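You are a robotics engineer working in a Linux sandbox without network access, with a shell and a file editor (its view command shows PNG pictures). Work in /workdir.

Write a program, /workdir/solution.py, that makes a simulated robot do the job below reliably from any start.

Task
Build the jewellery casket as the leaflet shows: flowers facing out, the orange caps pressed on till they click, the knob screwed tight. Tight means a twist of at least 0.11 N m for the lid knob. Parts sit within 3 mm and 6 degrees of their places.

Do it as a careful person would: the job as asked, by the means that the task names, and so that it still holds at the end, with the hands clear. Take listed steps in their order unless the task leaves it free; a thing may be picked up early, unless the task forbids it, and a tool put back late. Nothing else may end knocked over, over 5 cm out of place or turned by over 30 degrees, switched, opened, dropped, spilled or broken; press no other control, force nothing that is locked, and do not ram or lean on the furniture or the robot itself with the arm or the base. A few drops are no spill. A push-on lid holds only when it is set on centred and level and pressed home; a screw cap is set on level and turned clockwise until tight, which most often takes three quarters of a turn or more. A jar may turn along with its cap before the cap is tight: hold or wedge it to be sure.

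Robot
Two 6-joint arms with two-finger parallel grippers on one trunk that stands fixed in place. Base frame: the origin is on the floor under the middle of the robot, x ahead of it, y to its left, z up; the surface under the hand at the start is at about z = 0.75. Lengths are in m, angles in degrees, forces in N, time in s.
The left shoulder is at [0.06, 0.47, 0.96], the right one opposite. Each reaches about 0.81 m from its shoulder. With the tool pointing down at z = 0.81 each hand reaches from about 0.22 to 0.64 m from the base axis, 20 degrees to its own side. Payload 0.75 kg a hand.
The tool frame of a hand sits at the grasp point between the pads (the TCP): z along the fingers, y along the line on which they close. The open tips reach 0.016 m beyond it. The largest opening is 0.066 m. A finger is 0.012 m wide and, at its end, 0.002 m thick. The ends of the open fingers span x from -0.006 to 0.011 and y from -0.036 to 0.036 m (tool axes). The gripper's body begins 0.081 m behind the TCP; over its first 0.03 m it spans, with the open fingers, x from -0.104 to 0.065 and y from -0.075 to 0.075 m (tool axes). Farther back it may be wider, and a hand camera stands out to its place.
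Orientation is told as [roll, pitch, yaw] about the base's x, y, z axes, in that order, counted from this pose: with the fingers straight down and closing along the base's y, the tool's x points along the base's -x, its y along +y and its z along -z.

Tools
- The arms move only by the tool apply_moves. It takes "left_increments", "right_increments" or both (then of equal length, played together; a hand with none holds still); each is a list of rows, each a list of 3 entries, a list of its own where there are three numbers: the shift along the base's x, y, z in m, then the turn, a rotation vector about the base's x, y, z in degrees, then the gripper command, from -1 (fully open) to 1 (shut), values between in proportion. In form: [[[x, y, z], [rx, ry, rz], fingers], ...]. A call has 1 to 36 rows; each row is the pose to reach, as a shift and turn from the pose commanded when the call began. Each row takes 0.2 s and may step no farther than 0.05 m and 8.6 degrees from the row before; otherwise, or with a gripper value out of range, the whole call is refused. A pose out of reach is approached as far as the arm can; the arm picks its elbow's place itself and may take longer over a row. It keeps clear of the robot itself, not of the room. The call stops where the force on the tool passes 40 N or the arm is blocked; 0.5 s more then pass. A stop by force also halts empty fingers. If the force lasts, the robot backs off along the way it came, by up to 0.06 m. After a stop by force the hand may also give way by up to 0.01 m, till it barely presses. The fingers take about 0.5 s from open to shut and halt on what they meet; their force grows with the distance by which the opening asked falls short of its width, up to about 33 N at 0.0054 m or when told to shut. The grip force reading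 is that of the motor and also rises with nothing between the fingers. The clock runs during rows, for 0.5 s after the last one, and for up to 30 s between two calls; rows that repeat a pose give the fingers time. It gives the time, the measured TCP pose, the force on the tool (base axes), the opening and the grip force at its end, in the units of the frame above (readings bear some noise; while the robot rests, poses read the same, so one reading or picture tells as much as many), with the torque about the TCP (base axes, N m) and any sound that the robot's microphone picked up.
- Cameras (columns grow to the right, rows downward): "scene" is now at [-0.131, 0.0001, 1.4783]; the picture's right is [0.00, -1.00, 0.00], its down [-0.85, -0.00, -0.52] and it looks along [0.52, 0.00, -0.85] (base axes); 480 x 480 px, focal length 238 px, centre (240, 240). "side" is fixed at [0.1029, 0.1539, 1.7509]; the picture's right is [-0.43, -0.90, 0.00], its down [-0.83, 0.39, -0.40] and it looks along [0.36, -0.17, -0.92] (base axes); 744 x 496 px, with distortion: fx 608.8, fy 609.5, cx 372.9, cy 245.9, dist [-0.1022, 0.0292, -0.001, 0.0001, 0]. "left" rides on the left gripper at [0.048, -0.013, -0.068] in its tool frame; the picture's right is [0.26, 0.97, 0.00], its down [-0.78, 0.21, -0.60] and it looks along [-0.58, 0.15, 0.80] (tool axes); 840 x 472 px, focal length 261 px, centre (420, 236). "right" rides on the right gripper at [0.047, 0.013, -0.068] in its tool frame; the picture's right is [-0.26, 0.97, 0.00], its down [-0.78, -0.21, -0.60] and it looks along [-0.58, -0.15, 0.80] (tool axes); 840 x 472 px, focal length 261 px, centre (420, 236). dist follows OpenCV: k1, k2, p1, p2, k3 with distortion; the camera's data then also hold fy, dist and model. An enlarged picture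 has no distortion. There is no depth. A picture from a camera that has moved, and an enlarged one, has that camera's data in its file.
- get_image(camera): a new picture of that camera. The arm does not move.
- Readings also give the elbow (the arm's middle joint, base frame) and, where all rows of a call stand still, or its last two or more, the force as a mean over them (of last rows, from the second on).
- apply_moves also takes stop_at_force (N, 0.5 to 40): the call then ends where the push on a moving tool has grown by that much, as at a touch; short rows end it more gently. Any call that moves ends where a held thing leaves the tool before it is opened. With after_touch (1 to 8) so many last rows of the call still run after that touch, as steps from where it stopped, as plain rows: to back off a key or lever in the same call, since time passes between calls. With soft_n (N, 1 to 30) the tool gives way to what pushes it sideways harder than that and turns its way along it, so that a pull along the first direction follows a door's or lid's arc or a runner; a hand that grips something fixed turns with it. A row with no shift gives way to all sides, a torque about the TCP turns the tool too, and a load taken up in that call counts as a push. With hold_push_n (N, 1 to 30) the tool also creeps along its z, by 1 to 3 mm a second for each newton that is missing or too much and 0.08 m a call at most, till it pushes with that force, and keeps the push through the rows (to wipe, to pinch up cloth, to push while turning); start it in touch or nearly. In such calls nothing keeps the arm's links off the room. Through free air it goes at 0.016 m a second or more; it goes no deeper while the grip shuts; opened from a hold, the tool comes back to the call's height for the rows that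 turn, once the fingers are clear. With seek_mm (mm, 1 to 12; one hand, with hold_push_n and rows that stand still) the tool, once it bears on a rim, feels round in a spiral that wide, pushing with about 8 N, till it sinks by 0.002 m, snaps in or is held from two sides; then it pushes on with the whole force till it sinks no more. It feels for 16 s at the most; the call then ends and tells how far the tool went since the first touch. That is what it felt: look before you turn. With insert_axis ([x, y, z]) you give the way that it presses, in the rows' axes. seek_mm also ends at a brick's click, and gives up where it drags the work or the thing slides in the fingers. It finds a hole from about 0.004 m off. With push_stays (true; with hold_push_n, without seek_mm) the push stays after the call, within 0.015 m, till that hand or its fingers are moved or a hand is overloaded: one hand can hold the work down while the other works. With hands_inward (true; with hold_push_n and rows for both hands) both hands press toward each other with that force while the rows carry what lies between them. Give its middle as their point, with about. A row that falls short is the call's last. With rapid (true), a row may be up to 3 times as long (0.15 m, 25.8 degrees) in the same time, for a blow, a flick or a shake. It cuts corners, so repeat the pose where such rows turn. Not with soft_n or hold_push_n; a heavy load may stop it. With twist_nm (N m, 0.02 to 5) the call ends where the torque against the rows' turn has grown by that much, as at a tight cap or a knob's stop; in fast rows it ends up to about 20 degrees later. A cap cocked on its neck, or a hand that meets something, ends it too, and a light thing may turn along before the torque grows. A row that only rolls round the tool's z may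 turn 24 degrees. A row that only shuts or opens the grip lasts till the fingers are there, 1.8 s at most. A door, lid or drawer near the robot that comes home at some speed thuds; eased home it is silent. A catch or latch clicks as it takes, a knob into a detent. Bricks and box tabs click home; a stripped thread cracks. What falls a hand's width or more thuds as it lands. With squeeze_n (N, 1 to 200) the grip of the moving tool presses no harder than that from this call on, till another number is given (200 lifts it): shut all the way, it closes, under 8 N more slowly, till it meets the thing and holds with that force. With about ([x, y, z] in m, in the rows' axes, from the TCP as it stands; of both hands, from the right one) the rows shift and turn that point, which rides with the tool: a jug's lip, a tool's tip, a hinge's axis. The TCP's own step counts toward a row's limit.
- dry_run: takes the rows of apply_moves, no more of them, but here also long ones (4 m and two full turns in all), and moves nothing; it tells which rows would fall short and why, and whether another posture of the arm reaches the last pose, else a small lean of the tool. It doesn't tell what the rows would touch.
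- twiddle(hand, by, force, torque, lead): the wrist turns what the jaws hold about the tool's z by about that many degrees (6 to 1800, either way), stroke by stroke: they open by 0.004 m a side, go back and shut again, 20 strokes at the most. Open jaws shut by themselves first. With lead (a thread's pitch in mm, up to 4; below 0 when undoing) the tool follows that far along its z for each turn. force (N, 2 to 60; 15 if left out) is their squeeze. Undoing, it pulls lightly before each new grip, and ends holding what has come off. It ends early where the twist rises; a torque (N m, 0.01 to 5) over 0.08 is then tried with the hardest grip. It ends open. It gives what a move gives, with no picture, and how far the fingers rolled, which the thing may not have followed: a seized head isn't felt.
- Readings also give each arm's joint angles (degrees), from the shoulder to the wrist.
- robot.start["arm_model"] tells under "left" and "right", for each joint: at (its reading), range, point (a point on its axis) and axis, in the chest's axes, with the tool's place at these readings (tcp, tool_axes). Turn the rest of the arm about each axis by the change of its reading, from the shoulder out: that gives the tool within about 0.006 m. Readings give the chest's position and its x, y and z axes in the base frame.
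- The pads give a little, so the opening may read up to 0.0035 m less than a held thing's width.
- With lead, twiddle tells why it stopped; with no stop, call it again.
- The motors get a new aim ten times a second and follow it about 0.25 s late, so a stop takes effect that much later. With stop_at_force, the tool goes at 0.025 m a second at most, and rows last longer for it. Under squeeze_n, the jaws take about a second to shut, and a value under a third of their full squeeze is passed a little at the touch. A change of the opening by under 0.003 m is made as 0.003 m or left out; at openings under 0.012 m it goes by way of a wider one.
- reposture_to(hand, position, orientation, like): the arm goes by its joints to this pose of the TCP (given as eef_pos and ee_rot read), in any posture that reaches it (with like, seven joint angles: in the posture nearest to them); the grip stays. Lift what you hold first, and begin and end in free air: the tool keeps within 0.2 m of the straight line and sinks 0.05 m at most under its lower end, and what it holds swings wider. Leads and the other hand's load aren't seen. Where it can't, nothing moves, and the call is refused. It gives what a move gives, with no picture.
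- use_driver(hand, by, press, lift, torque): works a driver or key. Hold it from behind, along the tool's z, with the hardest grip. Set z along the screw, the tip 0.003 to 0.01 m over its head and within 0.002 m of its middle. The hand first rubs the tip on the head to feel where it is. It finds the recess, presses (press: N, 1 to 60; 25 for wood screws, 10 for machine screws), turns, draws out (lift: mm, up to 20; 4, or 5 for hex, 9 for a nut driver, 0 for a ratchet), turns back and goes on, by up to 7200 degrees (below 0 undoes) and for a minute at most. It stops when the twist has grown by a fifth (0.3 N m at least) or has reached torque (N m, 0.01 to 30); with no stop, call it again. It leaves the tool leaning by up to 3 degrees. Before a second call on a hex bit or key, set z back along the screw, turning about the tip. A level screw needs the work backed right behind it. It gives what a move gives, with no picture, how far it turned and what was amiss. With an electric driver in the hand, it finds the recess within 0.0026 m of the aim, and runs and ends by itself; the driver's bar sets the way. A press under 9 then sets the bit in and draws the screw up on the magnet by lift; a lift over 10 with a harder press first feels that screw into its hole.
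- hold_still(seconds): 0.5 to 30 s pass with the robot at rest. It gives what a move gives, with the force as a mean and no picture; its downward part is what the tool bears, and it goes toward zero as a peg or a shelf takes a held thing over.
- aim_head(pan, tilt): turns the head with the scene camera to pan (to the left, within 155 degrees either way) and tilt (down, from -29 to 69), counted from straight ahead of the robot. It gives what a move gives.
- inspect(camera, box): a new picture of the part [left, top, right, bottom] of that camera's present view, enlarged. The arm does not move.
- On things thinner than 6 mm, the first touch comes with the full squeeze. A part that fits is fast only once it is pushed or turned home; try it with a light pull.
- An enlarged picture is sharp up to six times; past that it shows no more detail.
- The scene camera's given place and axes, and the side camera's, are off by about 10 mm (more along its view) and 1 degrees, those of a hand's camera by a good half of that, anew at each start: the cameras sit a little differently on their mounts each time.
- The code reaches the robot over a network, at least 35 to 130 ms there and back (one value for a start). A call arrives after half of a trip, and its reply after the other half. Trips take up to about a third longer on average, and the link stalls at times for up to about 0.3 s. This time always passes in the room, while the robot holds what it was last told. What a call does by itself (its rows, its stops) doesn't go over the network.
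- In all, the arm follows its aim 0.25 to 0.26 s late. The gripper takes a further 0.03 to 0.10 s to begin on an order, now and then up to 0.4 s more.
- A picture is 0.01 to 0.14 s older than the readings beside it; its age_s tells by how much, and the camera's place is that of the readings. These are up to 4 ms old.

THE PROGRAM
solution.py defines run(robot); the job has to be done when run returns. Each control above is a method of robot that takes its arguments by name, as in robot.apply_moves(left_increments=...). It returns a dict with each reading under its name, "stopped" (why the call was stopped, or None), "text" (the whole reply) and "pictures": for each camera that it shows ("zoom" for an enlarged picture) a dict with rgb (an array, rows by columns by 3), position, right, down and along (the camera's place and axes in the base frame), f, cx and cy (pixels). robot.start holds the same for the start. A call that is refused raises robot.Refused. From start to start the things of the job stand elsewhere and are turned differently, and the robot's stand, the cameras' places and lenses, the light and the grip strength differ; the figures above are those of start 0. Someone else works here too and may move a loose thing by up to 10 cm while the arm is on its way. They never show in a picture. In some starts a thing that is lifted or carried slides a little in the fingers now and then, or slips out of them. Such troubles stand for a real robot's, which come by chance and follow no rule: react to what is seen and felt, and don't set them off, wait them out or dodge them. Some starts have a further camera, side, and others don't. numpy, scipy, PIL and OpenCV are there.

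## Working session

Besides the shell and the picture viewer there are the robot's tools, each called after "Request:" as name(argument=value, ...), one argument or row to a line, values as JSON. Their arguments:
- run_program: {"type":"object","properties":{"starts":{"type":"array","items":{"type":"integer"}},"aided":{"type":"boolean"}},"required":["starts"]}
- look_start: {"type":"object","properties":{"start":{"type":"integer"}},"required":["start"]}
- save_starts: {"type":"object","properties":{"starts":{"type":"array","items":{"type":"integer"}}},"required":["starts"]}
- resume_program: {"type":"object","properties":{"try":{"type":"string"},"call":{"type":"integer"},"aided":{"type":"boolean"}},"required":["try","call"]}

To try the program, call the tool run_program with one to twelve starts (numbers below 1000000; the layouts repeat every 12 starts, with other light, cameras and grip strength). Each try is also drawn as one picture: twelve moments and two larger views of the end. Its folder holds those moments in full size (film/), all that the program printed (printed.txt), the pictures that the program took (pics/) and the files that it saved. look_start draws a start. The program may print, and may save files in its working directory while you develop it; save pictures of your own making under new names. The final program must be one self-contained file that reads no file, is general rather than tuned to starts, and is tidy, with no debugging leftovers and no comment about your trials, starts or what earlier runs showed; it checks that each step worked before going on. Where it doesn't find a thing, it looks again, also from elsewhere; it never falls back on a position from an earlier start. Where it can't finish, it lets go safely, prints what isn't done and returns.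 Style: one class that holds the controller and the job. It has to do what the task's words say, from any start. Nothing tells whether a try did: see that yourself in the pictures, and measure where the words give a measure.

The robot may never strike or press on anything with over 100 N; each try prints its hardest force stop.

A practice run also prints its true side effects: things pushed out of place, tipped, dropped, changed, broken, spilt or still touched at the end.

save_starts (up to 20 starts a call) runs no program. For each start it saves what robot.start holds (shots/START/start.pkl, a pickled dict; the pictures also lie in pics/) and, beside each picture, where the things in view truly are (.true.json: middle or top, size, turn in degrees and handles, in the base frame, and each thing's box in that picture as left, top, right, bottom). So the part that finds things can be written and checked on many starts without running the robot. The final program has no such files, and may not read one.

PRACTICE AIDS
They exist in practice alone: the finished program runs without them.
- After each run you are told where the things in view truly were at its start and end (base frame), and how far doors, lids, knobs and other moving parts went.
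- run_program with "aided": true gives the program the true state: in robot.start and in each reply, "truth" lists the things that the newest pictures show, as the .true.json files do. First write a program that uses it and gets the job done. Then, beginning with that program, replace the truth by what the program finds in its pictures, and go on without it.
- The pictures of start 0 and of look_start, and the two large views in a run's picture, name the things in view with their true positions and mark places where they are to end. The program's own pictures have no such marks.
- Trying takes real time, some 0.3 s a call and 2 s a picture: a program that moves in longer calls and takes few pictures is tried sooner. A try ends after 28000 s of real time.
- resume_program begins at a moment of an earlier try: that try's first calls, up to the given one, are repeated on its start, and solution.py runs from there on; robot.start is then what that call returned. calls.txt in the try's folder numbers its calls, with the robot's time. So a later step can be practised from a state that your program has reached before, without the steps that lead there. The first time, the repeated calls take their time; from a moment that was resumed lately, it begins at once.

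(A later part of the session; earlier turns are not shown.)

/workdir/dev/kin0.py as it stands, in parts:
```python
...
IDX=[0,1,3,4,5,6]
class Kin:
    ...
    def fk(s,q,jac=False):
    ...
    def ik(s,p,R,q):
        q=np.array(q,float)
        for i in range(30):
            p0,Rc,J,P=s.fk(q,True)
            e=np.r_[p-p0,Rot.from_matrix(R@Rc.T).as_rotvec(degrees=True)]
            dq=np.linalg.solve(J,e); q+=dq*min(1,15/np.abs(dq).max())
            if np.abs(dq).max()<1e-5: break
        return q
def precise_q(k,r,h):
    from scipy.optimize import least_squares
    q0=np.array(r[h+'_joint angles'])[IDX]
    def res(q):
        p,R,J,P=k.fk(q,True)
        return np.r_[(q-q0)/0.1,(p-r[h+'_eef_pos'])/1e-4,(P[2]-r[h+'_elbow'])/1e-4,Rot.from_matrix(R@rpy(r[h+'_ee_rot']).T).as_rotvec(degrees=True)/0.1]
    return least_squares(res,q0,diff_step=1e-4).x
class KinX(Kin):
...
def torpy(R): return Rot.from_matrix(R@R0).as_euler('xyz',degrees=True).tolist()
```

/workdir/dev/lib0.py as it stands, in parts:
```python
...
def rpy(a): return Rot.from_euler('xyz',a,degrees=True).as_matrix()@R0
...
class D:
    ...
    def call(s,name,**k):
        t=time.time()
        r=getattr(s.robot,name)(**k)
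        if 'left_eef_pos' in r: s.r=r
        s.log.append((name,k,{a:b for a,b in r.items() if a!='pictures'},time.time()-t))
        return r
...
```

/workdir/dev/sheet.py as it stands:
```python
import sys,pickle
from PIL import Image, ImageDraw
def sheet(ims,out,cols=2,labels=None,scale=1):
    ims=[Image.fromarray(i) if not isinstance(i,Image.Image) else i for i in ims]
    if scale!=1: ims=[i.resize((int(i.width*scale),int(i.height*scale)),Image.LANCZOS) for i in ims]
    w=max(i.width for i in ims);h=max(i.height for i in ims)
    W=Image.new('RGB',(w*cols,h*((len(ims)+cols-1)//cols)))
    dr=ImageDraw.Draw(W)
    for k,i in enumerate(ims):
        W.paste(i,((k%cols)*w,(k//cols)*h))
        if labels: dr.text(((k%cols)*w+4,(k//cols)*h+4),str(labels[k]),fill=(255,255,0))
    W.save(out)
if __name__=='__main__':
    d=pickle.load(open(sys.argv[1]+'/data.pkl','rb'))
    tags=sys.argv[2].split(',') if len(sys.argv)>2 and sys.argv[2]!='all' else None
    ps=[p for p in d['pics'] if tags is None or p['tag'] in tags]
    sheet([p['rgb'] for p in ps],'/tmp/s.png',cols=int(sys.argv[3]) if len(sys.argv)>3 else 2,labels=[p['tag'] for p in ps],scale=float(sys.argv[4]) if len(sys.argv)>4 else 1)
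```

```bash
cd /workdir/dev; cat > sysid2.py <<'EOF'
from kin0 import *
np.set_printoptions(precision=2,suppress=True,linewidth=220)
out=pickle.load(open('/tmp/sysid.pkl','rb'))
for (run,h),(Q,C,T,N) in out.items():
    rec,st=pickle.load(open(f'../runs/{run}/rec.pkl','rb')); k=KinX(st,h)
    TAU=[]
    for q,x in zip(Q,rec):
        r=x['r']; J=k.fk(q,True)[2].copy(); J[:3]*=180/np.pi
        TAU.append(-J.T@np.r_[r.get(h+'_mean force',r[h+'_ft_force']),r[h+'_moment']])
    TAU=np.array(TAU); E=C-Q
    for sl in (slice(0,45),slice(45,90)):
        s=''
        for j in range(6):
            a=np.polyfit(np.radians(E[sl,j]),TAU[sl,j],1); s+='| kp%5.0f c%.2f rng %.2f %.2f'%(a[0],np.corrcoef(E[sl,j],TAU[sl,j])[0,1],TAU[sl,j].min(),TAU[sl,j].max())
        print(s)
    if run=='005_start5' and h=='left':
        for i in range(14,30):
            p,R=k.fk(Q[i]);pc,Rc=k.fk(C[i])
            print('e',E[i],'tau',TAU[i])
EOF
python3 sysid2.py
```

```text
| kp   35 c0.49 rng -0.44 0.43| kp   22 c0.49 rng -1.14 0.37| kp  169 c0.80 rng -1.60 1.88| kp    7 c0.22 rng -0.19 0.22| kp   18 c0.13 rng -0.92 1.48| kp    2 c0.31 rng -0.04 0.06
| kp   38 c0.29 rng -0.89 0.62| kp   18 c0.21 rng -1.57 1.22| kp  113 c0.39 rng -2.64 1.81| kp    8 c0.24 rng -0.20 0.24| kp   57 c0.33 rng -1.91 1.34| kp    3 c0.42 rng -0.04 0.06
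e [-0.21 -1.17 -0.34  0.1   0.25  0.01] tau [-0.06 -0.46 -0.34 -0.06  0.08 -0.03]
e [-0.2  -1.17 -0.32  0.12  0.23  0.02] tau [-0.07 -0.26 -0.24 -0.1   0.05 -0.04]
e [-0.34 -0.86  0.05  0.22  0.32 -0.11] tau [-0.3   0.26  0.87 -0.16  0.57  0.01]
e [-0.22 -1.16 -0.12  0.12  0.41  0.02] tau [-0.27 -0.14  0.68 -0.1   0.61 -0.01]
e [-0.13 -1.66 -0.43  0.26  0.01  0.02] tau [ 0.07 -0.74 -0.45  0.01  0.11  0.  ]
e [ 0.02 -1.4  -0.54 -0.24  0.55  0.63] tau [-0.07 -0.71 -0.4  -0.01  0.12  0.02]
e [ 0.03 -1.4  -0.52 -0.22  0.53  0.64] tau [-0.09 -0.48 -0.12  0.03  0.23  0.05]
e [ 0.01 -1.49 -0.5  -0.18 -0.04  0.13] tau [ 0.06 -0.81 -1.   -0.01 -0.2  -0.04]
e [ 0.09 -2.08  0.4   0.1  -0.61 -0.08] tau [ 0.06 -0.15  1.65 -0.08  1.05 -0.03]
e [ 0.02 -1.56 -0.24  0.31 -0.22  0.16] tau [ 0.18 -0.22  0.48  0.15  0.33  0.06]
e [-0.22 -1.51 -0.2   0.   -0.27  0.11] tau [-0.33 -0.17  0.62 -0.18  0.53  0.  ]
e [-0.21 -1.5  -0.2   0.03 -0.27  0.11] tau [-0.19 -0.42  0.24 -0.11  0.36  0.  ]
e [-0.08 -1.59 -0.46 -0.17 -0.17  0.39] tau [-0.27 -0.5   0.02 -0.15  0.15 -0.02]
e [-0.08 -1.89 -0.44  0.13  0.4  -0.11] tau [ 0.01 -0.71  0.07 -0.03  0.47 -0.04]
e [-0.23 -2.08 -0.23  0.08 -0.01 -0.14] tau [-0.16 -0.47  1.51 -0.13  1.13 -0.03]
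e [-0.   -1.51 -0.54 -0.21 -0.18  0.58] tau [-0.05 -0.83 -0.66 -0.05 -0.22  0.03]
| kp   24 c0.46 rng -0.28 0.46| kp   31 c0.56 rng -1.10 0.85| kp  173 c0.87 rng -1.96 1.84| kp    2 c0.04 rng -0.19 0.17| kp   39 c0.30 rng -1.03 1.02| kp    1 c0.18 rng -0.07 0.04
| kp  102 c0.49 rng -1.74 1.09| kp   16 c0.28 rng -1.67 1.40| kp  238 c0.81 rng -2.39 2.27| kp   20 c0.38 rng -0.32 0.33| kp   88 c0.35 rng -1.66 1.62| kp    0 c0.04 rng -0.04 0.08
| kp   18 c0.28 rng -0.35 0.48| kp   24 c0.46 rng -1.45 0.72| kp  148 c0.80 rng -1.97 2.22| kp   13 c0.33 rng -0.17 0.28| kp  -21 c-0.13 rng -0.91 1.49| kp    1 c0.17 rng -0.04 0.04
| kp   52 c0.48 rng -0.65 0.69| kp   16 c0.18 rng -1.50 1.47| kp  126 c0.48 rng -2.99 1.91| kp   11 c0.28 rng -0.25 0.20| kp   30 c0.18 rng -2.01 1.26| kp    5 c0.44 rng -0.09 0.06
| kp   23 c0.36 rng -0.37 0.37| kp   34 c0.62 rng -1.16 0.84| kp  168 c0.85 rng -1.88 2.16| kp    8 c0.25 rng -0.25 0.22| kp   45 c0.39 rng -0.97 1.49| kp   -0 c-0.04 rng -0.07 0.08
| kp  108 c0.47 rng -1.27 1.00| kp   25 c0.46 rng -2.05 1.04| kp  193 c0.86 rng -2.66 2.14| kp    5 c0.10 rng -0.31 0.44| kp   44 c0.20 rng -1.69 1.61| kp    2 c0.24 rng -0.06 0.06
```

```bash
cd /workdir; cat > solution.py <<'EOF'
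import sys, os
sys.path.insert(0,'/workdir/dev')
from kin0 import *
np.set_printoptions(precision=2,suppress=True,linewidth=200)
def run(robot):
    d=D(robot)
    K={h:KinX(robot.start,h) for h in ('left','right')}
    qc={};cur={};q0={}
    for h,p in zip(('left','right'),([0.40,0.25,0.9],[0.4,-0.25,0.9])):
        R=rpy([0,0,0])
        r=d.call('reposture_to',hand=h,position=p,orientation=torpy(R))
        qc[h]=K[h].ik(np.array(p),R,np.array(r[h+'_joint angles'])[IDX]); cur[h]=(np.array(p),R); q0[h]=qc[h].copy()
    def step(dl,dr,n=2):
        kw={}
        for h,s in (('left',dl),('right',dr)):
            qc[h]=qc[h]+s; p,R=K[h].fk(qc[h])
            kw[h+'_increments']=[[(p-cur[h][0]).tolist(),Rot.from_matrix(R@cur[h][1].T).as_rotvec(degrees=True).tolist(),-1]]*n
            cur[h]=(p,R)
        r=d.call('apply_moves',**kw)
        d.p(*[x for h in K for x in ('| c',qc[h]-q0[h],'q',precise_q(K[h],r,h)-q0[h])])
    E=np.eye(6)
    step(0*E[0],0*E[0])
    for s in [0.2]*9+[-0.2]*10+[1,1,-1,-1,2,-2]: step(s*E[5],s*E[0]/2)
    d.p('')
    for s in [0.2]*9+[-0.2]*10+[1,1,-1,-1,2,-2]: step(s*E[4],s*E[3])
    d.p('')
    for s in [0.2]*9+[-0.2]*13+[1,1,-1,-1,2,-2]: step(s*E[1],s*E[2])
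EOF
```

```text
(no output)
```

Request:
run_program(
  starts=[5],
  aided=true,
)

```text
start 5: the program ran to its end; ended at 81 s after 81 calls; force stops 0; side effects: none; picture: runs/006_start5/film.png
truly, at the start (base frame, m): long painted panel middle [0.506, 0.325, 0.783], turned -90.0 degrees; long painted panel middle [0.451, 0.325, 0.783], turned -90.0 degrees; short painted panel middle [0.506, -0.075, 0.783], turned -90.0 degrees; short painted panel middle [0.446, -0.075, 0.783], turned -90.0 degrees; long divider middle [0.396, 0.325, 0.779], turned -90.0 degrees; short divider middle [0.506, -0.2, 0.779], turned -90.0 degrees; short divider middle [0.446, -0.2, 0.779], turned -90.0 degrees; painted lid middle [0.308, 0.304, 0.78], turned -105.0 degrees; corner cap middle [0.301, -0.224, 0.767], turned 123.0 degrees; corner cap middle [0.398, -0.124, 0.767], turned 71.0 degrees; corner cap middle [0.334, 0.013, 0.767], turned -95.0 degrees; corner cap middle [0.357, -0.025, 0.767], turned 34.0 degrees; lid knob middle [0.348, -0.088, 0.769], turned -174.0 degrees; grey project board middle [0.391, 0.1, 0.759], turned -90.0 degrees; casket frame middle [0.436, 0.1, 0.792], turned -90.0 degrees; casket leaflet middle [0.64, 0.13, 0.874], turned -90.0 degrees
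truly, at the end (base frame, m): long painted panel middle [0.506, 0.325, 0.783], turned -90.0 degrees; long painted panel middle [0.451, 0.325, 0.783], turned -90.0 degrees; short painted panel middle [0.506, -0.075, 0.783], turned -90.0 degrees; short painted panel middle [0.446, -0.075, 0.783], turned -90.0 degrees; long divider middle [0.396, 0.325, 0.779], turned -90.0 degrees; short divider middle [0.506, -0.2, 0.779], turned -90.0 degrees; short divider middle [0.446, -0.2, 0.779], turned -90.0 degrees; painted lid middle [0.308, 0.304, 0.78], turned -105.0 degrees; corner cap middle [0.301, -0.224, 0.767], turned 123.0 degrees; corner cap middle [0.398, -0.124, 0.767], turned 71.0 degrees; corner cap middle [0.334, 0.013, 0.767], turned -95.0 degrees; corner cap middle [0.357, -0.025, 0.767], turned 34.0 degrees; lid knob middle [0.348, -0.088, 0.769], turned -174.0 degrees; casket frame middle [0.436, 0.1, 0.792], turned -90.0 degrees; grey project board middle [0.391, 0.1, 0.759], turned -90.0 degrees; cotton bud middle [0.585, -0.26, 0.752], turned 70.0 degrees
```

```bash
cd /workdir; python3 - <<'EOF'
import re,numpy as np
np.set_printoptions(precision=2,suppress=True,linewidth=200)
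for l in open('runs/006_start5/log.txt'):
    a=[np.array(x.split(),float) for x in re.findall(r'\[([^\]]*)\]',l)]
    if not a: print(); continue
    f=lambda v:' '.join('%5.2f'%x for x in v)
    print('%5.2f'%a[0].sum(),'|',f(a[1]),'||','%5.2f'%a[2].sum(),'|',f(a[3]))
EOF
```

```text
 0.00 |  0.13  1.65  0.02 -0.04  0.06  0.06 ||  0.00 |  0.02  0.32 -0.15  0.33  0.25 -0.12
 0.20 |  0.13  1.64  0.03 -0.04  0.08  0.06 ||  0.10 |  0.01  0.33 -0.10  0.31  0.22 -0.12
 0.40 |  0.12  1.63  0.04 -0.05  0.09  0.26 ||  0.20 |  0.00  0.33 -0.06  0.27  0.18 -0.11
 0.60 | -0.01  1.56  0.14  0.19 -0.01  0.14 ||  0.30 |  0.01  0.33 -0.02  0.30  0.17 -0.12
 0.80 | -0.03  1.56  0.11  0.18  0.05  0.38 ||  0.40 |  0.26  0.21  0.17  0.03 -0.01 -0.08
 1.00 | -0.03  1.55  0.10  0.14  0.09  0.65 ||  0.50 |  0.46  0.30  0.09 -0.17  0.12  0.02
 1.20 | -0.03  1.55  0.11  0.15  0.10  0.89 ||  0.60 |  0.52  0.31  0.15 -0.09  0.07 -0.02
 1.40 | -0.04  1.54  0.12  0.13  0.11  1.24 ||  0.70 |  0.58  0.31  0.19 -0.03  0.03  0.04
 1.60 | -0.02  1.54  0.11  0.10  0.15  1.26 ||  0.80 |  0.60  0.31  0.23 -0.00  0.01  0.05
 1.80 | -0.02  1.54  0.12  0.10  0.13  1.61 ||  0.90 |  0.65  0.31  0.24  0.13 -0.09 -0.11
 1.60 | -0.03  1.53  0.12  0.09  0.14  1.61 ||  0.80 |  0.65  0.32  0.28  0.15 -0.13 -0.26
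 1.40 | -0.02  1.53  0.12  0.10  0.16  1.61 ||  0.70 |  0.64  0.32  0.32  0.14 -0.16 -0.26
 1.20 | -0.02  1.53  0.12  0.10  0.16  1.31 ||  0.60 |  0.63  0.31  0.33 -0.02 -0.07  0.02
 1.00 |  0.07  1.40  0.29 -0.09 -0.04  1.40 ||  0.50 |  0.60  0.32  0.35  0.07 -0.07 -0.17
 0.80 |  0.06  1.39  0.30 -0.07 -0.04  1.09 ||  0.40 |  0.42  0.42  0.26  0.25  0.04 -0.30
 0.60 |  0.07  1.39  0.30 -0.07 -0.04  0.79 ||  0.30 |  0.26  0.42  0.29  0.18  0.03 -0.26
 0.40 |  0.06  1.41  0.33 -0.08 -0.14  0.79 ||  0.20 |  0.26  0.43  0.30  0.17  0.01 -0.26
 0.20 |  0.06  1.40  0.34 -0.08 -0.12  0.49 ||  0.10 |  0.22  0.43  0.32  0.12  0.00 -0.27
 0.00 |  0.07  1.40  0.34 -0.09 -0.12  0.15 ||  0.00 |  0.17  0.43  0.35  0.08 -0.05 -0.24
-0.20 |  0.06  1.40  0.33 -0.11 -0.10  0.15 || -0.10 |  0.06  0.35  0.45  0.17 -0.20 -0.26
 0.80 |  0.06  1.40  0.34 -0.08 -0.09  0.49 ||  0.40 |  0.18  0.43  0.37  0.08 -0.09 -0.13
 1.80 |  0.06  1.39  0.35 -0.09 -0.11  1.64 ||  0.90 |  0.43  0.43  0.34  0.43 -0.10 -0.24
 0.80 |  0.06  1.39  0.36 -0.08 -0.09  1.19 ||  0.40 |  0.38  0.44  0.34  0.40 -0.09 -0.50
-0.20 |  0.06  1.39  0.36 -0.09 -0.09  0.19 || -0.10 | -0.09  0.47  0.27  0.28  0.00 -0.21
 1.80 |  0.06  1.38  0.37 -0.09 -0.10  1.49 ||  0.90 |  0.58  0.49  0.25  0.10  0.02 -0.04
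-0.20 |  0.06  1.38  0.36 -0.09 -0.05  0.19 || -0.10 | -0.11  0.51  0.22  0.46  0.07 -0.36

 0.00 |  0.03  1.33  0.45  0.10  0.05 -0.47 ||  0.10 | -0.11  0.51  0.24  0.45  0.05 -0.36
 0.20 | -0.13  1.26  0.52  0.34 -0.05 -0.60 ||  0.30 | -0.13  0.51  0.24  0.56  0.07 -0.24
 0.40 | -0.13  1.25  0.45  0.18  0.42 -0.57 ||  0.50 | -0.13  0.52  0.23  0.56  0.07 -0.24
 0.60 | -0.13  1.25  0.43  0.18  0.46 -0.57 ||  0.70 | -0.12  0.52  0.24  0.55  0.05 -0.09
 0.80 | -0.13  1.24  0.42  0.18  0.48 -0.57 ||  0.90 | -0.10  0.53  0.26  1.12  0.03 -0.05
 1.00 | -0.15  1.23  0.39  0.08  0.96 -0.60 ||  1.10 | -0.11  0.52  0.29  1.13 -0.02 -0.06
 1.20 | -0.13  1.24  0.39  0.10  1.38 -0.21 ||  1.30 |  0.01  0.62  0.18  0.91  0.11  0.05
 1.40 | -0.14  1.23  0.38  0.19  1.39 -0.28 ||  1.50 | -0.00  0.62  0.18  1.43  0.11  0.08
 1.60 | -0.14  1.23  0.32  0.07  1.77 -0.26 ||  1.70 | -0.00  0.63  0.19  1.43  0.09  0.08
 1.40 | -0.15  1.23  0.29  0.10  1.74 -0.27 ||  1.50 | -0.00  0.63  0.21  1.43  0.07  0.08
 1.20 | -0.02  1.12  0.42 -0.12  1.54 -0.16 ||  1.30 | -0.00  0.64  0.22  1.43  0.04  0.08
 1.00 | -0.02  1.12  0.38 -0.12  1.57 -0.16 ||  1.10 |  0.00  0.64  0.23  0.92  0.04  0.24
 0.80 | -0.02  1.12  0.32 -0.10  1.49 -0.16 ||  0.90 | -0.01  0.64  0.25  1.03  0.00  0.16
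 0.60 | -0.02  1.12  0.31  0.08  0.98 -0.34 ||  0.70 | -0.04  0.64  0.23  0.49  0.04  0.27
 0.40 | -0.04  1.12  0.33  0.07  0.66 -0.35 ||  0.50 | -0.04  0.64  0.24  0.49  0.02  0.27
 0.20 | -0.04  1.11  0.32  0.04  0.41 -0.34 ||  0.30 | -0.04  0.64  0.26  0.49 -0.00  0.27
 0.00 | -0.04  1.11  0.32  0.04  0.41 -0.34 ||  0.10 | -0.04  0.65  0.25 -0.00  0.01 -0.02
-0.20 | -0.03  1.11  0.33  0.05  0.13 -0.29 || -0.10 | -0.04  0.65  0.25 -0.00  0.01 -0.02
-0.40 | -0.02  1.12  0.33  0.06 -0.16 -0.28 || -0.30 | -0.04  0.65  0.25 -0.01 -0.00 -0.02
 0.60 | -0.04  1.11  0.34  0.04  0.30 -0.34 ||  0.70 | -0.03  0.65  0.24  0.60 -0.01 -0.00
 1.60 | -0.04  1.10  0.32  0.06  1.70 -0.36 ||  1.70 | -0.03  0.65  0.28  1.47 -0.00  0.05
 0.60 | -0.03  1.11  0.29 -0.21  1.14 -0.18 ||  0.70 | -0.01  0.65  0.25  0.71 -0.02 -0.02
-0.40 | -0.01  1.11  0.28 -0.20  0.02 -0.17 || -0.30 | -0.03  0.64  0.28 -0.13  0.01 -0.14
 1.60 | -0.01  1.11  0.29  0.07  1.64 -0.29 ||  1.70 | -0.03  0.65  0.29  1.66  0.01 -0.14
-0.40 | -0.02  1.10  0.26 -0.13  0.13 -0.29 || -0.30 | -0.03  0.65  0.32 -0.04  0.02 -0.01

-0.20 | -0.02  1.11  0.29 -0.12 -0.17 -0.24 || -0.10 | -0.03  0.65  0.33 -0.04  0.00 -0.01
 0.00 | -0.02  1.11  0.33 -0.11 -0.17 -0.29 ||  0.10 | -0.04  0.66  0.30 -0.23  0.18 -0.03
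 0.20 | -0.02  1.11  0.31 -0.10 -0.14 -0.24 ||  0.30 | -0.04  0.66  0.51 -0.28  0.16 -0.01
 0.40 | -0.01  1.12  0.34 -0.11 -0.23 -0.24 ||  0.50 | -0.05  0.66  0.91 -0.24 -0.10 -0.03
 0.60 | -0.02  1.13  0.36 -0.09 -0.36 -0.25 ||  0.70 | -0.03  0.66  1.10 -0.14 -0.17 -0.04
 0.80 | -0.08  1.50  0.23  0.05 -0.05 -0.31 ||  0.90 | -0.03  0.65  1.16 -0.33 -0.12  0.05
 1.00 | -0.08  1.56  0.41  0.07 -0.34 -0.31 ||  1.10 | -0.03  0.66  1.39 -0.32 -0.17  0.05
 1.20 | -0.01  1.83  0.21 -0.07 -0.07 -0.25 ||  1.30 | -0.03  0.65  1.81 -0.27 -0.21  0.08
 1.40 |  0.03  2.19  0.26 -0.16  0.02 -0.21 ||  1.50 |  0.00  0.66  1.94 -0.47 -0.26  0.14
 1.20 |  0.03  2.20  0.26 -0.13 -0.01 -0.22 ||  1.30 | -0.01  0.67  1.95 -0.36 -0.22  0.16
 1.00 |  0.03  2.20  0.24 -0.23 -0.00 -0.25 ||  1.10 | -0.01  0.65  1.88 -0.38  0.17  0.16
 0.80 |  0.05  2.20  0.25 -0.09 -0.01 -0.22 ||  0.90 | -0.09  0.74  1.73  0.03  0.29 -0.12
 0.60 |  0.04  2.19  0.24 -0.10  0.01 -0.22 ||  0.70 | -0.08  0.74  1.63 -0.24  0.23 -0.00
 0.40 |  0.04  2.20  0.22 -0.10 -0.02 -0.22 ||  0.50 | -0.08  0.74  1.56 -0.26  0.14  0.00
 0.20 |  0.05  2.20  0.20 -0.11 -0.00 -0.26 ||  0.30 | -0.07  0.73  1.21 -0.21  0.17  0.00
 0.00 |  0.05  2.19  0.12 -0.13 -0.11 -0.26 ||  0.10 | -0.08  0.74  1.03 -0.26  0.04  0.01
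-0.20 |  0.04  2.19  0.14 -0.11 -0.14 -0.32 || -0.10 | -0.07  0.74  0.99 -0.27  0.03  0.02
-0.40 |  0.03  2.18  0.08 -0.11  0.03 -0.32 || -0.30 | -0.07  0.74  0.60 -0.26  0.07  0.02
-0.60 |  0.04  2.11  0.14 -0.12 -0.02 -0.32 || -0.50 | -0.07  0.74  0.35 -0.20 -0.08  0.01
-0.80 |  0.06  1.74  0.14 -0.20 -0.15 -0.23 || -0.70 | -0.07  0.74  0.33 -0.19 -0.08  0.01
-1.00 | -0.06  1.56  0.21 -0.00 -0.22 -0.33 || -0.90 | -0.07  0.74  0.10 -0.21 -0.07  0.01
-1.20 |  0.03  1.42  0.27 -0.16 -0.20 -0.26 || -1.10 | -0.08  0.73 -0.29 -0.24  0.27  0.01
-0.20 |  0.03  1.42  0.25 -0.03 -0.17 -0.34 || -0.10 | -0.09  0.74  0.29 -0.16 -0.06 -0.06
 0.80 |  0.02  1.42  0.27 -0.01 -0.26 -0.34 ||  0.90 | -0.09  0.75  1.25 -0.20 -0.16 -0.11
-0.20 | -0.00  1.42  0.25  0.09 -0.20 -0.53 || -0.10 | -0.10  0.74  1.22 -0.18 -0.17 -0.12
-1.20 | -0.01  1.41  0.22 -0.16 -0.05 -0.42 || -1.10 | -0.10  0.75  0.11 -0.01 -0.22 -0.20
 0.80 | -0.02  1.41  0.24 -0.12 -0.18 -0.44 ||  0.90 | -0.09  0.74  0.98 -0.09 -0.08 -0.18
-1.20 |  0.00  1.41  0.22 -0.17 -0.14 -0.42 || -1.10 | -0.11  0.75 -0.11 -0.23 -0.12 -0.20
```

```bash
cd /workdir
cd dev; python3 -c "
from sheet import *
import numpy as np
ims=[];lab=[]
for i in range(12):
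    s=pickle.load(open(f'../shots/{i}/start.pkl','rb'))
    ims.append(s['pictures']['left']['rgb'][130:330,250:600]);lab.append(i)
sheet(ims,'/tmp/s.png',4,lab,1.2)
"
```

```text
(no output)
```

View /tmp/s.png

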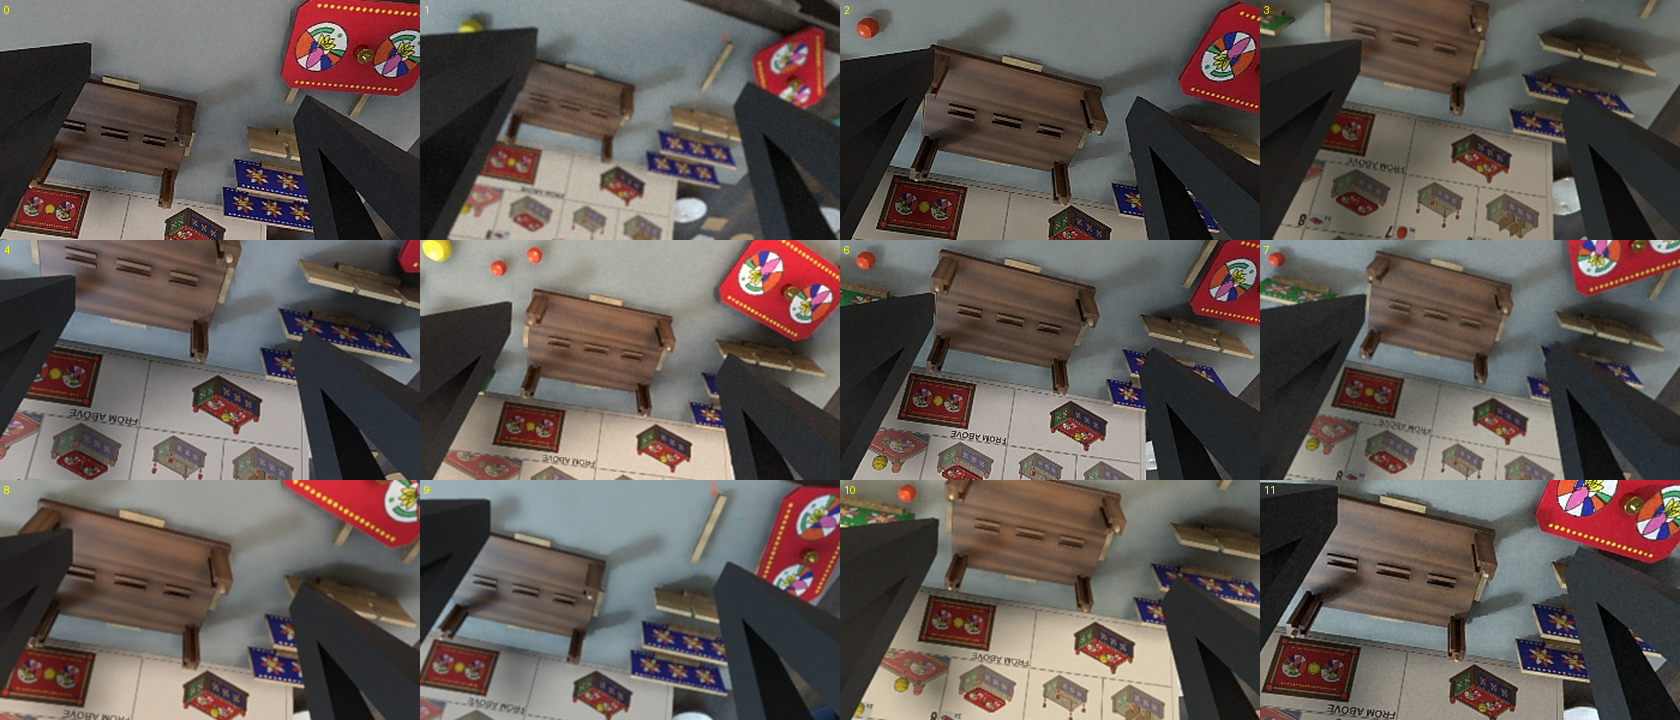

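```bash
cd /workdir/dev; cat > vis.py <<'EOF'
import numpy as np, cv2
from types import SimpleNamespace as Bag
from scipy.spatial.transform import Rotation

MM = 1e-3
GREY, WALNUT, WOOD, BLUE, GREEN = (140, 142, 140), (150, 103, 78), (205, 175, 128), (50, 45, 130), (55, 140, 70)
RED, ORANGE, YELLOW, BRASS, BLACK = (195, 35, 50), (225, 80, 45), (215, 200, 55), (130, 105, 40), (42, 42, 42)
OPPONENT = np.array([[0.15, 0.15, 0.15], [1, -1, 0], [0, 0.8, -0.8]])


def pose(p=(0, 0, 0), turn=(0, 0, 0)):
    T = np.eye(4)
    T[:3, :3] = Rotation.from_rotvec(turn, degrees=True).as_matrix()
    T[:3, 3] = p
    return T


def inv(T):
    return np.linalg.inv(T)


def twist(T):
    return np.r_[T[:3, 3], Rotation.from_matrix(T[:3, :3]).as_rotvec(degrees=True)]


def carry(T, points):
    return np.asarray(points) @ T[:3, :3].T + T[:3, 3]


def adjoint(T):
    R, (x, y, z) = T[:3, :3], T[:3, 3]
    cross = np.array([[0, -z, y], [z, 0, -x], [-y, x, 0]])
    return np.block([[R, np.radians(cross @ R)], [np.zeros((3, 3)), R]])


def spread(shift, turn, T=np.eye(4)):
    A = adjoint(T)
    return A @ np.diag(np.r_[np.ones(3) * shift, np.ones(3) * turn] ** 2) @ A.T


def prism(outline, low, high, colour, doubt, faces=None):
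    """A convex upright solid from its anticlockwise outline, in mm."""
    o = np.asarray(outline, float) * MM
    n = len(o)
    corners = np.vstack([np.c_[o, np.full(n, low * MM)], np.c_[o, np.full(n, high * MM)]])
    side = np.roll(o, -1, 0) - o
    normals = np.c_[side[:, 1], -side[:, 0], np.zeros(n)] / np.linalg.norm(side, axis=1)[:, None]
    normals = np.vstack([normals, [0, 0, -1], [0, 0, 1]])
    offsets = np.r_[(normals[:n, :2] * o).sum(1), -low * MM, high * MM]
    i, j = np.arange(n), (np.arange(n) + 1) % n
    edges = np.vstack([np.c_[i, j, i, np.full(n, n)], np.c_[i + n, j + n, i, np.full(n, n + 1)], np.c_[j, j + n, i, j]])
    colours = np.tile(np.array(colour, float), (n + 2, 1))
    for face, paint in (faces or {}).items():
        colours[face] = paint
    return Bag(corners=corners, normals=normals, offsets=offsets, edges=edges, colours=colours, doubt=doubt * MM, round=False)


def box(xs, ys, zs, colour, doubt, faces=None):
    (x0, x1), (y0, y1) = sorted(xs), sorted(ys)
    return prism([(x0, y1), (x0, y0), (x1, y0), (x1, y1)], *zs, colour, doubt, faces)


def hull(points, colour, doubt, smooth=True):
    from scipy.spatial import ConvexHull
    h = ConvexHull(np.asarray(points, float) * MM)
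    planes, face = np.unique(h.equations.round(6), axis=0, return_inverse=True)
    edges = [(s[(k + 1) % 3], s[(k + 2) % 3], face[i], face[j]) for i, s in enumerate(h.simplices)
             for k, j in enumerate(h.neighbors[i]) if face[i] < face[j]]
    return Bag(corners=h.points, normals=planes[:, :3], offsets=-planes[:, 3], edges=np.array(edges),
               colours=np.tile(np.array(colour, float), (len(planes), 1)), doubt=doubt * MM, round=smooth)


def lathe(profile, colour, doubt, sides=24):
    a = np.arange(sides) * 2 * np.pi / sides
    return hull([(r * np.cos(t), r * np.sin(t), z) for r, z in profile for t in a], colour, doubt)


def moved(solids, T):
    out = []
    for s in solids:
        normals = s.normals @ T[:3, :3].T
        out.append(Bag(**{**vars(s), 'corners': carry(T, s.corners), 'normals': normals, 'offsets': s.offsets + normals @ T[:3, 3]}))
    return out


def project(view, points):
    return points[..., :2] / np.maximum(points[..., 2:], 1e-3) * view.f + view.c


def cast(view, solids, pixels, up):
    """Depth, solid, face and expected colour of what lies at each pixel; the solids are in camera axes."""
    rays = np.c_[(pixels - view.c) / view.f, np.ones(len(pixels))]
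    depth, which, face = np.full(len(rays), np.inf), np.full(len(rays), -1), np.zeros(len(rays), int)
    colour = np.tile(np.array(GREY, float), (len(rays), 1))
    for k, s in enumerate(solids):
        if s.corners[:, 2].min() > 1e-3:
            uv = project(view, s.corners)
            near = np.flatnonzero(((pixels >= uv.min(0)) & (pixels <= uv.max(0))).all(1))
        else:
            near = np.arange(len(rays))
        slope = rays[near] @ s.normals.T
        with np.errstate(divide='ignore', invalid='ignore'):
            t = s.offsets / slope
        entries = np.where(slope < 0, t, -np.inf)
        entry = entries.max(1, initial=-np.inf)
        hit = (entry < np.where(slope > 0, t, np.inf).min(1, initial=np.inf)) & (entry > 0) & (entry < depth[near])
        if hit.any():
            at, f = near[hit], entries[hit].argmax(1)
            depth[at], which[at], face[at] = entry[hit], k, f
            shade = 0.9 if s.round else 0.68 + 0.32 * (s.normals[f] @ up)[:, None]
            colour[at] = s.colours[f] * shade
    return depth, which, face, colour


def outline(view, solids, others, up, spacing=7):
    """Points on the edges that the solids should show, with the step in colour expected across each."""
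    size = np.array(view.image.shape[1::-1])
    rows = []
    for k, s in enumerate(solids):
        front = s.offsets[s.edges[:, 2:]] < 0
        for e in np.flatnonzero(front[:, 0] != front[:, 1] if s.round else front.any(1)):
            a, b = s.corners[s.edges[e, :2]]
            if max(a[2], b[2]) < 0.012:
                continue
            t0, t1 = (np.clip((0.012 - a[2]) / (b[2] - a[2] + 1e-12), 0, 1),) * 2
            t0, t1 = (t0 if a[2] < 0.012 else 0), (t1 if b[2] < 0.012 else 1)
            ends = a + np.outer([t0, t1], b - a)
            ua, ub = project(view, ends)
            length = np.linalg.norm(ub - ua)
            if length < (0.5 if s.round else 4) or (np.maximum(ua, ub) < 0).any() or (np.minimum(ua, ub) > size).any():
                continue
            n = int(np.clip(length / spacing, 1, 400))
            w = (np.arange(n) + 0.5) / n
            t = t0 + (t1 - t0) * w * ends[0, 2] / (w * ends[0, 2] + (1 - w) * ends[1, 2])
            normal = np.array([ua[1] - ub[1], ub[0] - ua[0]]) / length
            rows.append(np.c_[a + np.outer(t, b - a), np.tile([*normal, k, e, *s.edges[e, 2:], s.doubt, s.round], (n, 1)), t])
    rows = np.vstack(rows) if rows else np.zeros((0, 12))
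    uv = project(view, rows[:, :3])
    keep = ((uv > 3) & (uv < size - 4)).all(1)
    rows, uv = rows[keep], uv[keep]
    scene = solids + others
    sides = [cast(view, scene, uv + sign * 1.2 * rows[:, 3:5], up) for sign in (-1, 1)]
    own = [(which == rows[:, 5]) & ((face == rows[:, 7]) | (face == rows[:, 8]) | (rows[:, 10] > 0)) for _, which, face, _ in sides]
    clear = [o | (depth > rows[:, 2] - 0.002 - 6 * rows[:, 2] / view.f) for o, (depth, *_) in zip(own, sides)]
    step = (sides[1][3] - sides[0][3]) @ OPPONENT.T
    strength = np.linalg.norm(step, axis=1)
    keep = (own[0] | own[1]) & clear[0] & clear[1] & (strength > 8)
    rows = rows[keep]
    return Bag(points=rows[:, :3], normals=rows[:, 3:5], solid=rows[:, 5].astype(int), edge=rows[:, 6].astype(int), t=rows[:, 11],
               doubt=rows[:, 9], round=rows[:, 10] > 0, step=step[keep] / strength[keep, None], strength=strength[keep],
               unknown=(np.minimum(sides[0][1], sides[1][1]) < 0)[keep])


def make_view(pic):
    return Bag(image=pic['rgb'].astype(np.float32), f=float(pic['f']), c=np.array([pic['cx'], pic['cy']], float) - 0.5, cache={})


def balance(view, solids, up):
    size = view.image.shape[1::-1]
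    grid = np.stack(np.meshgrid(np.arange(8, size[0], 16), np.arange(8, size[1], 16)), -1).reshape(-1, 2)
    colour = cast(view, solids, grid.astype(float), up)
    on = (colour[1] >= 0) & (np.abs(colour[3] - GREY).max(1) < 1)
    seen = view.image[grid[on, 1], grid[on, 0]]
    seen = seen[(seen.min(1) > 0.6 * seen.max(1)) & (seen.max(1) > 60)]
    gain = np.array(GREY) / np.median(seen, 0) if len(seen) > 10 else np.ones(3)
    view.colours = (view.image * gain) @ OPPONENT.T.astype(np.float32)
    view.colours = view.colours.astype(np.float32)
    view.gain = gain
    view.cache = {}


def gradients(view, blur):
    if blur not in view.cache:
        soft = cv2.GaussianBlur(view.colours, (0, 0), blur)
        view.cache[blur] = [cv2.Sobel(soft, cv2.CV_32F, *d, ksize=1) * (1.25 * blur) for d in ((1, 0), (0, 1))]
    return view.cache[blur]


def response(view, marks, pixels, blur):
    """How well the step in colour at each pixel (marks by places by 2) agrees with the expected one."""
    pixels = pixels.astype(np.float32)
    gx, gy = (cv2.remap(g, pixels, None, cv2.INTER_LINEAR) for g in gradients(view, blur))
    across = gx * marks.normals[:, None, :1] + gy * marks.normals[:, None, 1:]
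    along = gy * marks.normals[:, None, :1] - gx * marks.normals[:, None, 1:]
    good = (across * marks.step[:, None]).sum(2)
    wrong = np.sqrt(np.maximum((across ** 2).sum(2) - good ** 2, 0) + (along ** 2).sum(2))
    return good, wrong


def jacobian(view, points, T):
    """Pixel shift of points (camera axes) per twist of the body at pose T."""
    x, y, z = points.T
    lens = np.zeros((len(z), 2, 3))
    lens[:, 0, 0] = lens[:, 1, 1] = view.f / z
    lens[:, 0, 2], lens[:, 1, 2] = -view.f * x / z ** 2, -view.f * y / z ** 2
    shift = lens @ T[:3, :3]
    return np.concatenate([shift, np.radians(np.cross(carry(inv(T), points)[:, None], shift))], 2)


def coarse(view, marks, T, cov, rng):
    """Searches the spread cov about T for the pose whose edges best meet the picture's."""
    pick = rng.permutation(len(marks.points))[:350]
    marks = Bag(**{k: v[pick] for k, v in vars(marks).items()})
    uv, J = project(view, marks.points), jacobian(view, marks.points, T)
    mean, now, weight = np.zeros(6), cov, np.linalg.inv(cov)
    for _ in range(8):
        reach = np.sqrt(np.median(np.einsum('nai,ij,naj->n', J, now, J)) / 2)
        if reach < 1.5:
            break
        blur = min((1.5, 2.5, 4, 6), key=lambda b: abs(b - reach / 3))
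        tries = mean + rng.standard_normal((700, 6)) @ np.linalg.cholesky(now).T * 1.2
        good, wrong = response(view, marks, uv[:, None] + np.einsum('nai,ki->nka', J, tries), blur)
        score = np.clip((good - 0.5 * wrong) / (0.5 * marks.strength[:, None]), 0, 1).mean(0)
        score -= 0.001 * np.einsum('ki,ij,kj->k', tries, weight, tries)
        best = tries[np.argsort(-score)[:30]]
        share = np.linspace(1, 0.1, 30) ** 2
        mean = share @ best / share.sum()
        now = np.cov(best.T, aweights=share) + 0.1 * now
    return T @ pose(mean[:3], mean[3:])


def match(view, marks, reach, blur):
    """The offsets across each mark at which the picture shows the expected step, three to a mark at most."""
    steps = np.linspace(-reach, reach, 2 * int(np.ceil(reach / (0.5 * blur))) + 1)
    pixels = project(view, marks.points)[:, None] + steps[None, :, None] * marks.normals[:, None]
    good, wrong = response(view, marks, pixels, blur)
    a, b, c = good[:, :-2], good[:, 1:-1], good[:, 2:]
    peak = (b > a) & (b >= c) & (b > 0.15 * marks.strength[:, None] + 1) & (b > 0.8 * wrong[:, 1:-1])
    offsets = steps[1:-1] + (steps[1] - steps[0]) * 0.5 * (a - c) / np.minimum(a - 2 * b + c, -1e-6)
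    merit = np.where(peak, np.minimum(b / (0.6 * marks.strength[:, None]), 1), 0)
    order = np.argsort(-np.where(peak, b, 0), 1)[:, :3]
    return np.take_along_axis(offsets, order, 1), np.take_along_axis(merit, order, 1)


def fit(view, solids, T0, cov, others, up, rng=np.random.default_rng(0)):
    """The pose in camera axes of a body that is expected at T0, with spread cov."""
    weight = np.linalg.inv(cov)
    T = T0
    marks = outline(view, moved(solids, T), others, up)
    if len(marks.points) < 8:
        return Bag(T=T0, cov=cov, info=np.zeros((6, 6)), share=0, count=0, marks=marks)
    T = coarse(view, marks, T, cov, rng)
    scale = max(1.0, view.f / 520)
    for reach, blur, width in ((10, 1.5, 4), (5, 1.5, 2), (3.5, 1.0, 1.2)):
        marks = outline(view, moved(solids, T), others, up)
        if len(marks.points) < 8:
            return Bag(T=T0, cov=cov, info=np.zeros((6, 6)), share=0, count=0, marks=marks)
        offsets, merit = match(view, marks, reach * scale, round(blur * scale ** 0.7, 1))
        J = np.einsum('na,nai->ni', marks.normals, jacobian(view, marks.points, T))
        doubt = marks.doubt * view.f / marks.points[:, 2]
        key = marks.solid * 10000 + np.where(marks.round, np.arctan2(*marks.normals.T) // 0.5 + 10, marks.edge)
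        _, group, count = np.unique(key, return_inverse=True, return_counts=True)
        variance = 0.5 ** 2 + count[group] * (0.15 ** 2 + doubt ** 2)
        drift, step = twist(inv(T0) @ T), np.zeros(6)
        for tight in (2, 1.5, 1.2, 1, 1, 1):
            miss = offsets - (J @ step)[:, None]
            trust = merit / (1 + miss ** 2 / ((tight * width * scale ** 0.5) ** 2 / 2 + doubt[:, None] ** 2)) ** 2
            best = np.arange(len(J)), trust.argmax(1)
            w = trust[best] / variance
            info = J.T @ (J * w[:, None])
            step = np.linalg.solve(info + weight, J.T @ (w * offsets[best]) - weight @ drift)
        T = T @ pose(step[:3], step[3:])
    marks.offset, marks.miss, marks.trust, marks.w, marks.J = offsets[best], miss[best], trust[best], w, J
    found = trust[best] > 0.2
    return Bag(T=T, cov=np.linalg.inv(info + weight), info=info, share=found.mean(), count=found.sum(), marks=marks)


def draw(view, fits, k=1):
    im = cv2.resize(np.clip(view.image * getattr(view, 'gain', 1), 0, 255).astype(np.uint8), None, fx=k, fy=k, interpolation=cv2.INTER_CUBIC)
    for m in fits:
        uv = project(view, m.points)
        for i, p in enumerate(uv):
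            ok = getattr(m, 'trust', np.zeros(len(uv)))[i] > 0.2
            if hasattr(m, 'miss'): p = p + m.normals[i] * (m.offset[i] - m.miss[i])
            cv2.circle(im, tuple(np.round(((p + 0.5) * k - 0.5) * 16).astype(int)), 18, (0, 255, 0) if ok else (255, 0, 255), -1, cv2.LINE_AA, 4)
    return im
EOF
cat > geo.py <<'EOF'
from vis import *
G=dict(bx=62,by=87,bz=8,top=59,gx=46.5,gy=71.5,ox=60,oy=85,lipx=53.5,lipy=78.5,ix=42.5,iy=67.5,
  pegx=52,pegy=77,pegr=3,pegr2=1.8,pegz1=65,pegz=69,
  r_in=3.5,r_out=7.5,r_h=12,r_mid=15,r_a=37,r_b=63,
  j_len=20,j_gap=1,j_w=5,j_h=6,k_long=35,k_short=30,k_in=3.5,k_out=8.5,k_h=10,
  LP=70.5,SP=45.5,PH=51,PT=2.5,LD=71.5,SD=46.5,DH=42,DT=2.5,slot=3.5,slot_y=25,slot_z=21,board_t=8)
def frame(g=G,d=0.1):
    g=Bag(**g); out=[box((-g.bx,g.bx),(-g.by,g.by),(0,g.bz),WALNUT,d)]
    for sx in (-1,1):
        for sy in (-1,1):
            for xs,ys in (((g.gx,g.ox),(g.gy,g.oy)),((g.ix,g.gx),(g.iy,g.gy)),((g.lipx,g.ox),(g.iy,g.gy)),((g.ix,g.gx),(g.lipy,g.oy))):
                out.append(box(np.multiply(xs,sx),np.multiply(ys,sy),(g.bz,g.top),WALNUT,d))
            out+=moved([lathe([(g.pegr,g.top),(g.pegr,g.pegz1),(g.pegr2,g.pegz)],WOOD,d,12)],pose(np.array([g.pegx*sx,g.pegy*sy,0])*MM))
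        for ys in ((-g.r_mid,g.r_mid),(g.r_a,g.r_b),(-g.r_b,-g.r_a)):
            out.append(box((sx*g.r_in,sx*g.r_out),ys,(g.bz,g.r_h),WALNUT,d))
    return out
RACKS=[('LP',15,225),('LP',70,225),('LD',-40,225),('SP',10,-175),('SP',70,-175),('SD',10,-300),('SD',70,-300)]
def plate(kind,g=G,d=0.7):
    L=g[kind]; g=Bag(**g)
    if kind[1]=='P': return [box((-g.PT,g.PT),(-L,L),(0,g.PH),WOOD,d,{0:BLUE if kind=='LP' else GREEN})]
    x=(-g.DT,g.DT)
    if kind=='LD': return [box(x,(-L,L),(0,g.slot_z),WOOD,d)]+[box(x,ys,(g.slot_z,g.DH),WOOD,d) for ys in ((-L,-g.slot_y-g.slot),(-g.slot_y+g.slot,g.slot_y-g.slot),(g.slot_y+g.slot,L))]
    return [box(x,(-L,L),(g.slot_z,g.DH),WOOD,d)]+[box(x,ys,(0,g.slot_z),WOOD,d) for ys in ((-L,-g.slot),(g.slot,L))]
def board(g=G,d=0.7):
    g=Bag(**g); out=[box((-200,110),(-370,370),(-g.board_t,0),GREY,d)]
    for s in (-1,1):
        out.append(box((s*(g.bx+g.j_gap),s*(g.bx+g.j_gap+g.j_w)),(-g.j_len,g.j_len),(0,g.j_h),WOOD,d))
        out.append(box((-g.j_len,g.j_len),(s*(g.by+g.j_gap),s*(g.by+g.j_gap+g.j_w)),(0,g.j_h),WOOD,d))
        for kind,x,y in RACKS:
            L=g.k_long if kind[0]=='L' else g.k_short
            out.append(box((x+s*g.k_in,x+s*g.k_out),(y-L,y+L),(0,g.k_h),WOOD,d))
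    return out
def scene(g=G,d=(0.1,0.7,0.7)):
    out=frame(g,d[0])+board(g,d[1])
    for kind,x,y in RACKS: out+=moved(plate(kind,g,d[2]),pose(np.array([x,y,0])*MM))
    return out
def campose(pic):
    T=np.eye(4); T[:3,:3]=Rotation.from_matrix(np.c_[pic['right'],pic['down'],pic['along']]).as_matrix(); T[:3,3]=pic['position']; return T
EOF
cat > t1.py <<'EOF'
from geo import *
import pickle,time
from sheet import sheet
np.set_printoptions(precision=2,suppress=True,linewidth=200)
S=scene(d=(0.7,0.7,0.7)); F=pose([0.436,0.1,0.758])
ims=[]
for run in ('003_start5','004_start5'):
  for p in pickle.load(open(f'../runs/{run}/data.pkl','rb'))['pics']:
    if p['box'] is None:
        t=time.time(); v=make_view(p); T0=inv(campose(p))@F
        balance(v,moved(S,T0),T0[:3,2])
        r=fit(v,S,T0,spread(0.008,3,inv(T0)),[],T0[:3,2])
        print(p['tag'],twist(T0@inv(r.T))*[1e3,1e3,1e3,1,1,1],r.share,r.count,time.time()-t)
        ims.append(draw(v,[r.marks]))
sheet([ims[i] for i in (0,2,4,7)],'/tmp/s.png',2)
EOF
python3 t1.py
```

```text
a [ 5.7   0.42 -0.73  3.05 -0.51  1.36] 0.5956521739130435 548 0.5930194854736328
b [ 5.33  0.65 -0.29  3.12 -0.3   1.37] 0.5066539923954373 533 0.5804417133331299
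c [-1.93 -4.17  2.08 -0.32  1.05  2.34] 0.6208425720620843 280 0.48084139823913574
d [ 5.69  0.89 -0.71  3.03 -0.33  1.33] 0.5650140318054256 604 0.507422685623169
v0 [ 4.88  0.97 -0.33  3.31 -0.27  1.04] 0.4084051724137931 379 0.5572347640991211
v1 [ 5.99  2.35 -1.11  3.65 -0.89  0.96] 0.5426229508196722 331 0.4996943473815918
v2 [ 6.41  0.96 -0.06  2.95 -0.35  1.56] 0.49733570159857904 560 0.5065419673919678
v3 [-1.96 -3.16  0.51  0.26  1.35  2.23] 0.5544554455445545 280 0.3939974308013916
v4 [-1.76 -2.69  0.42  0.17  1.28  2.01] 0.4100418410041841 196 0.42877864837646484
```

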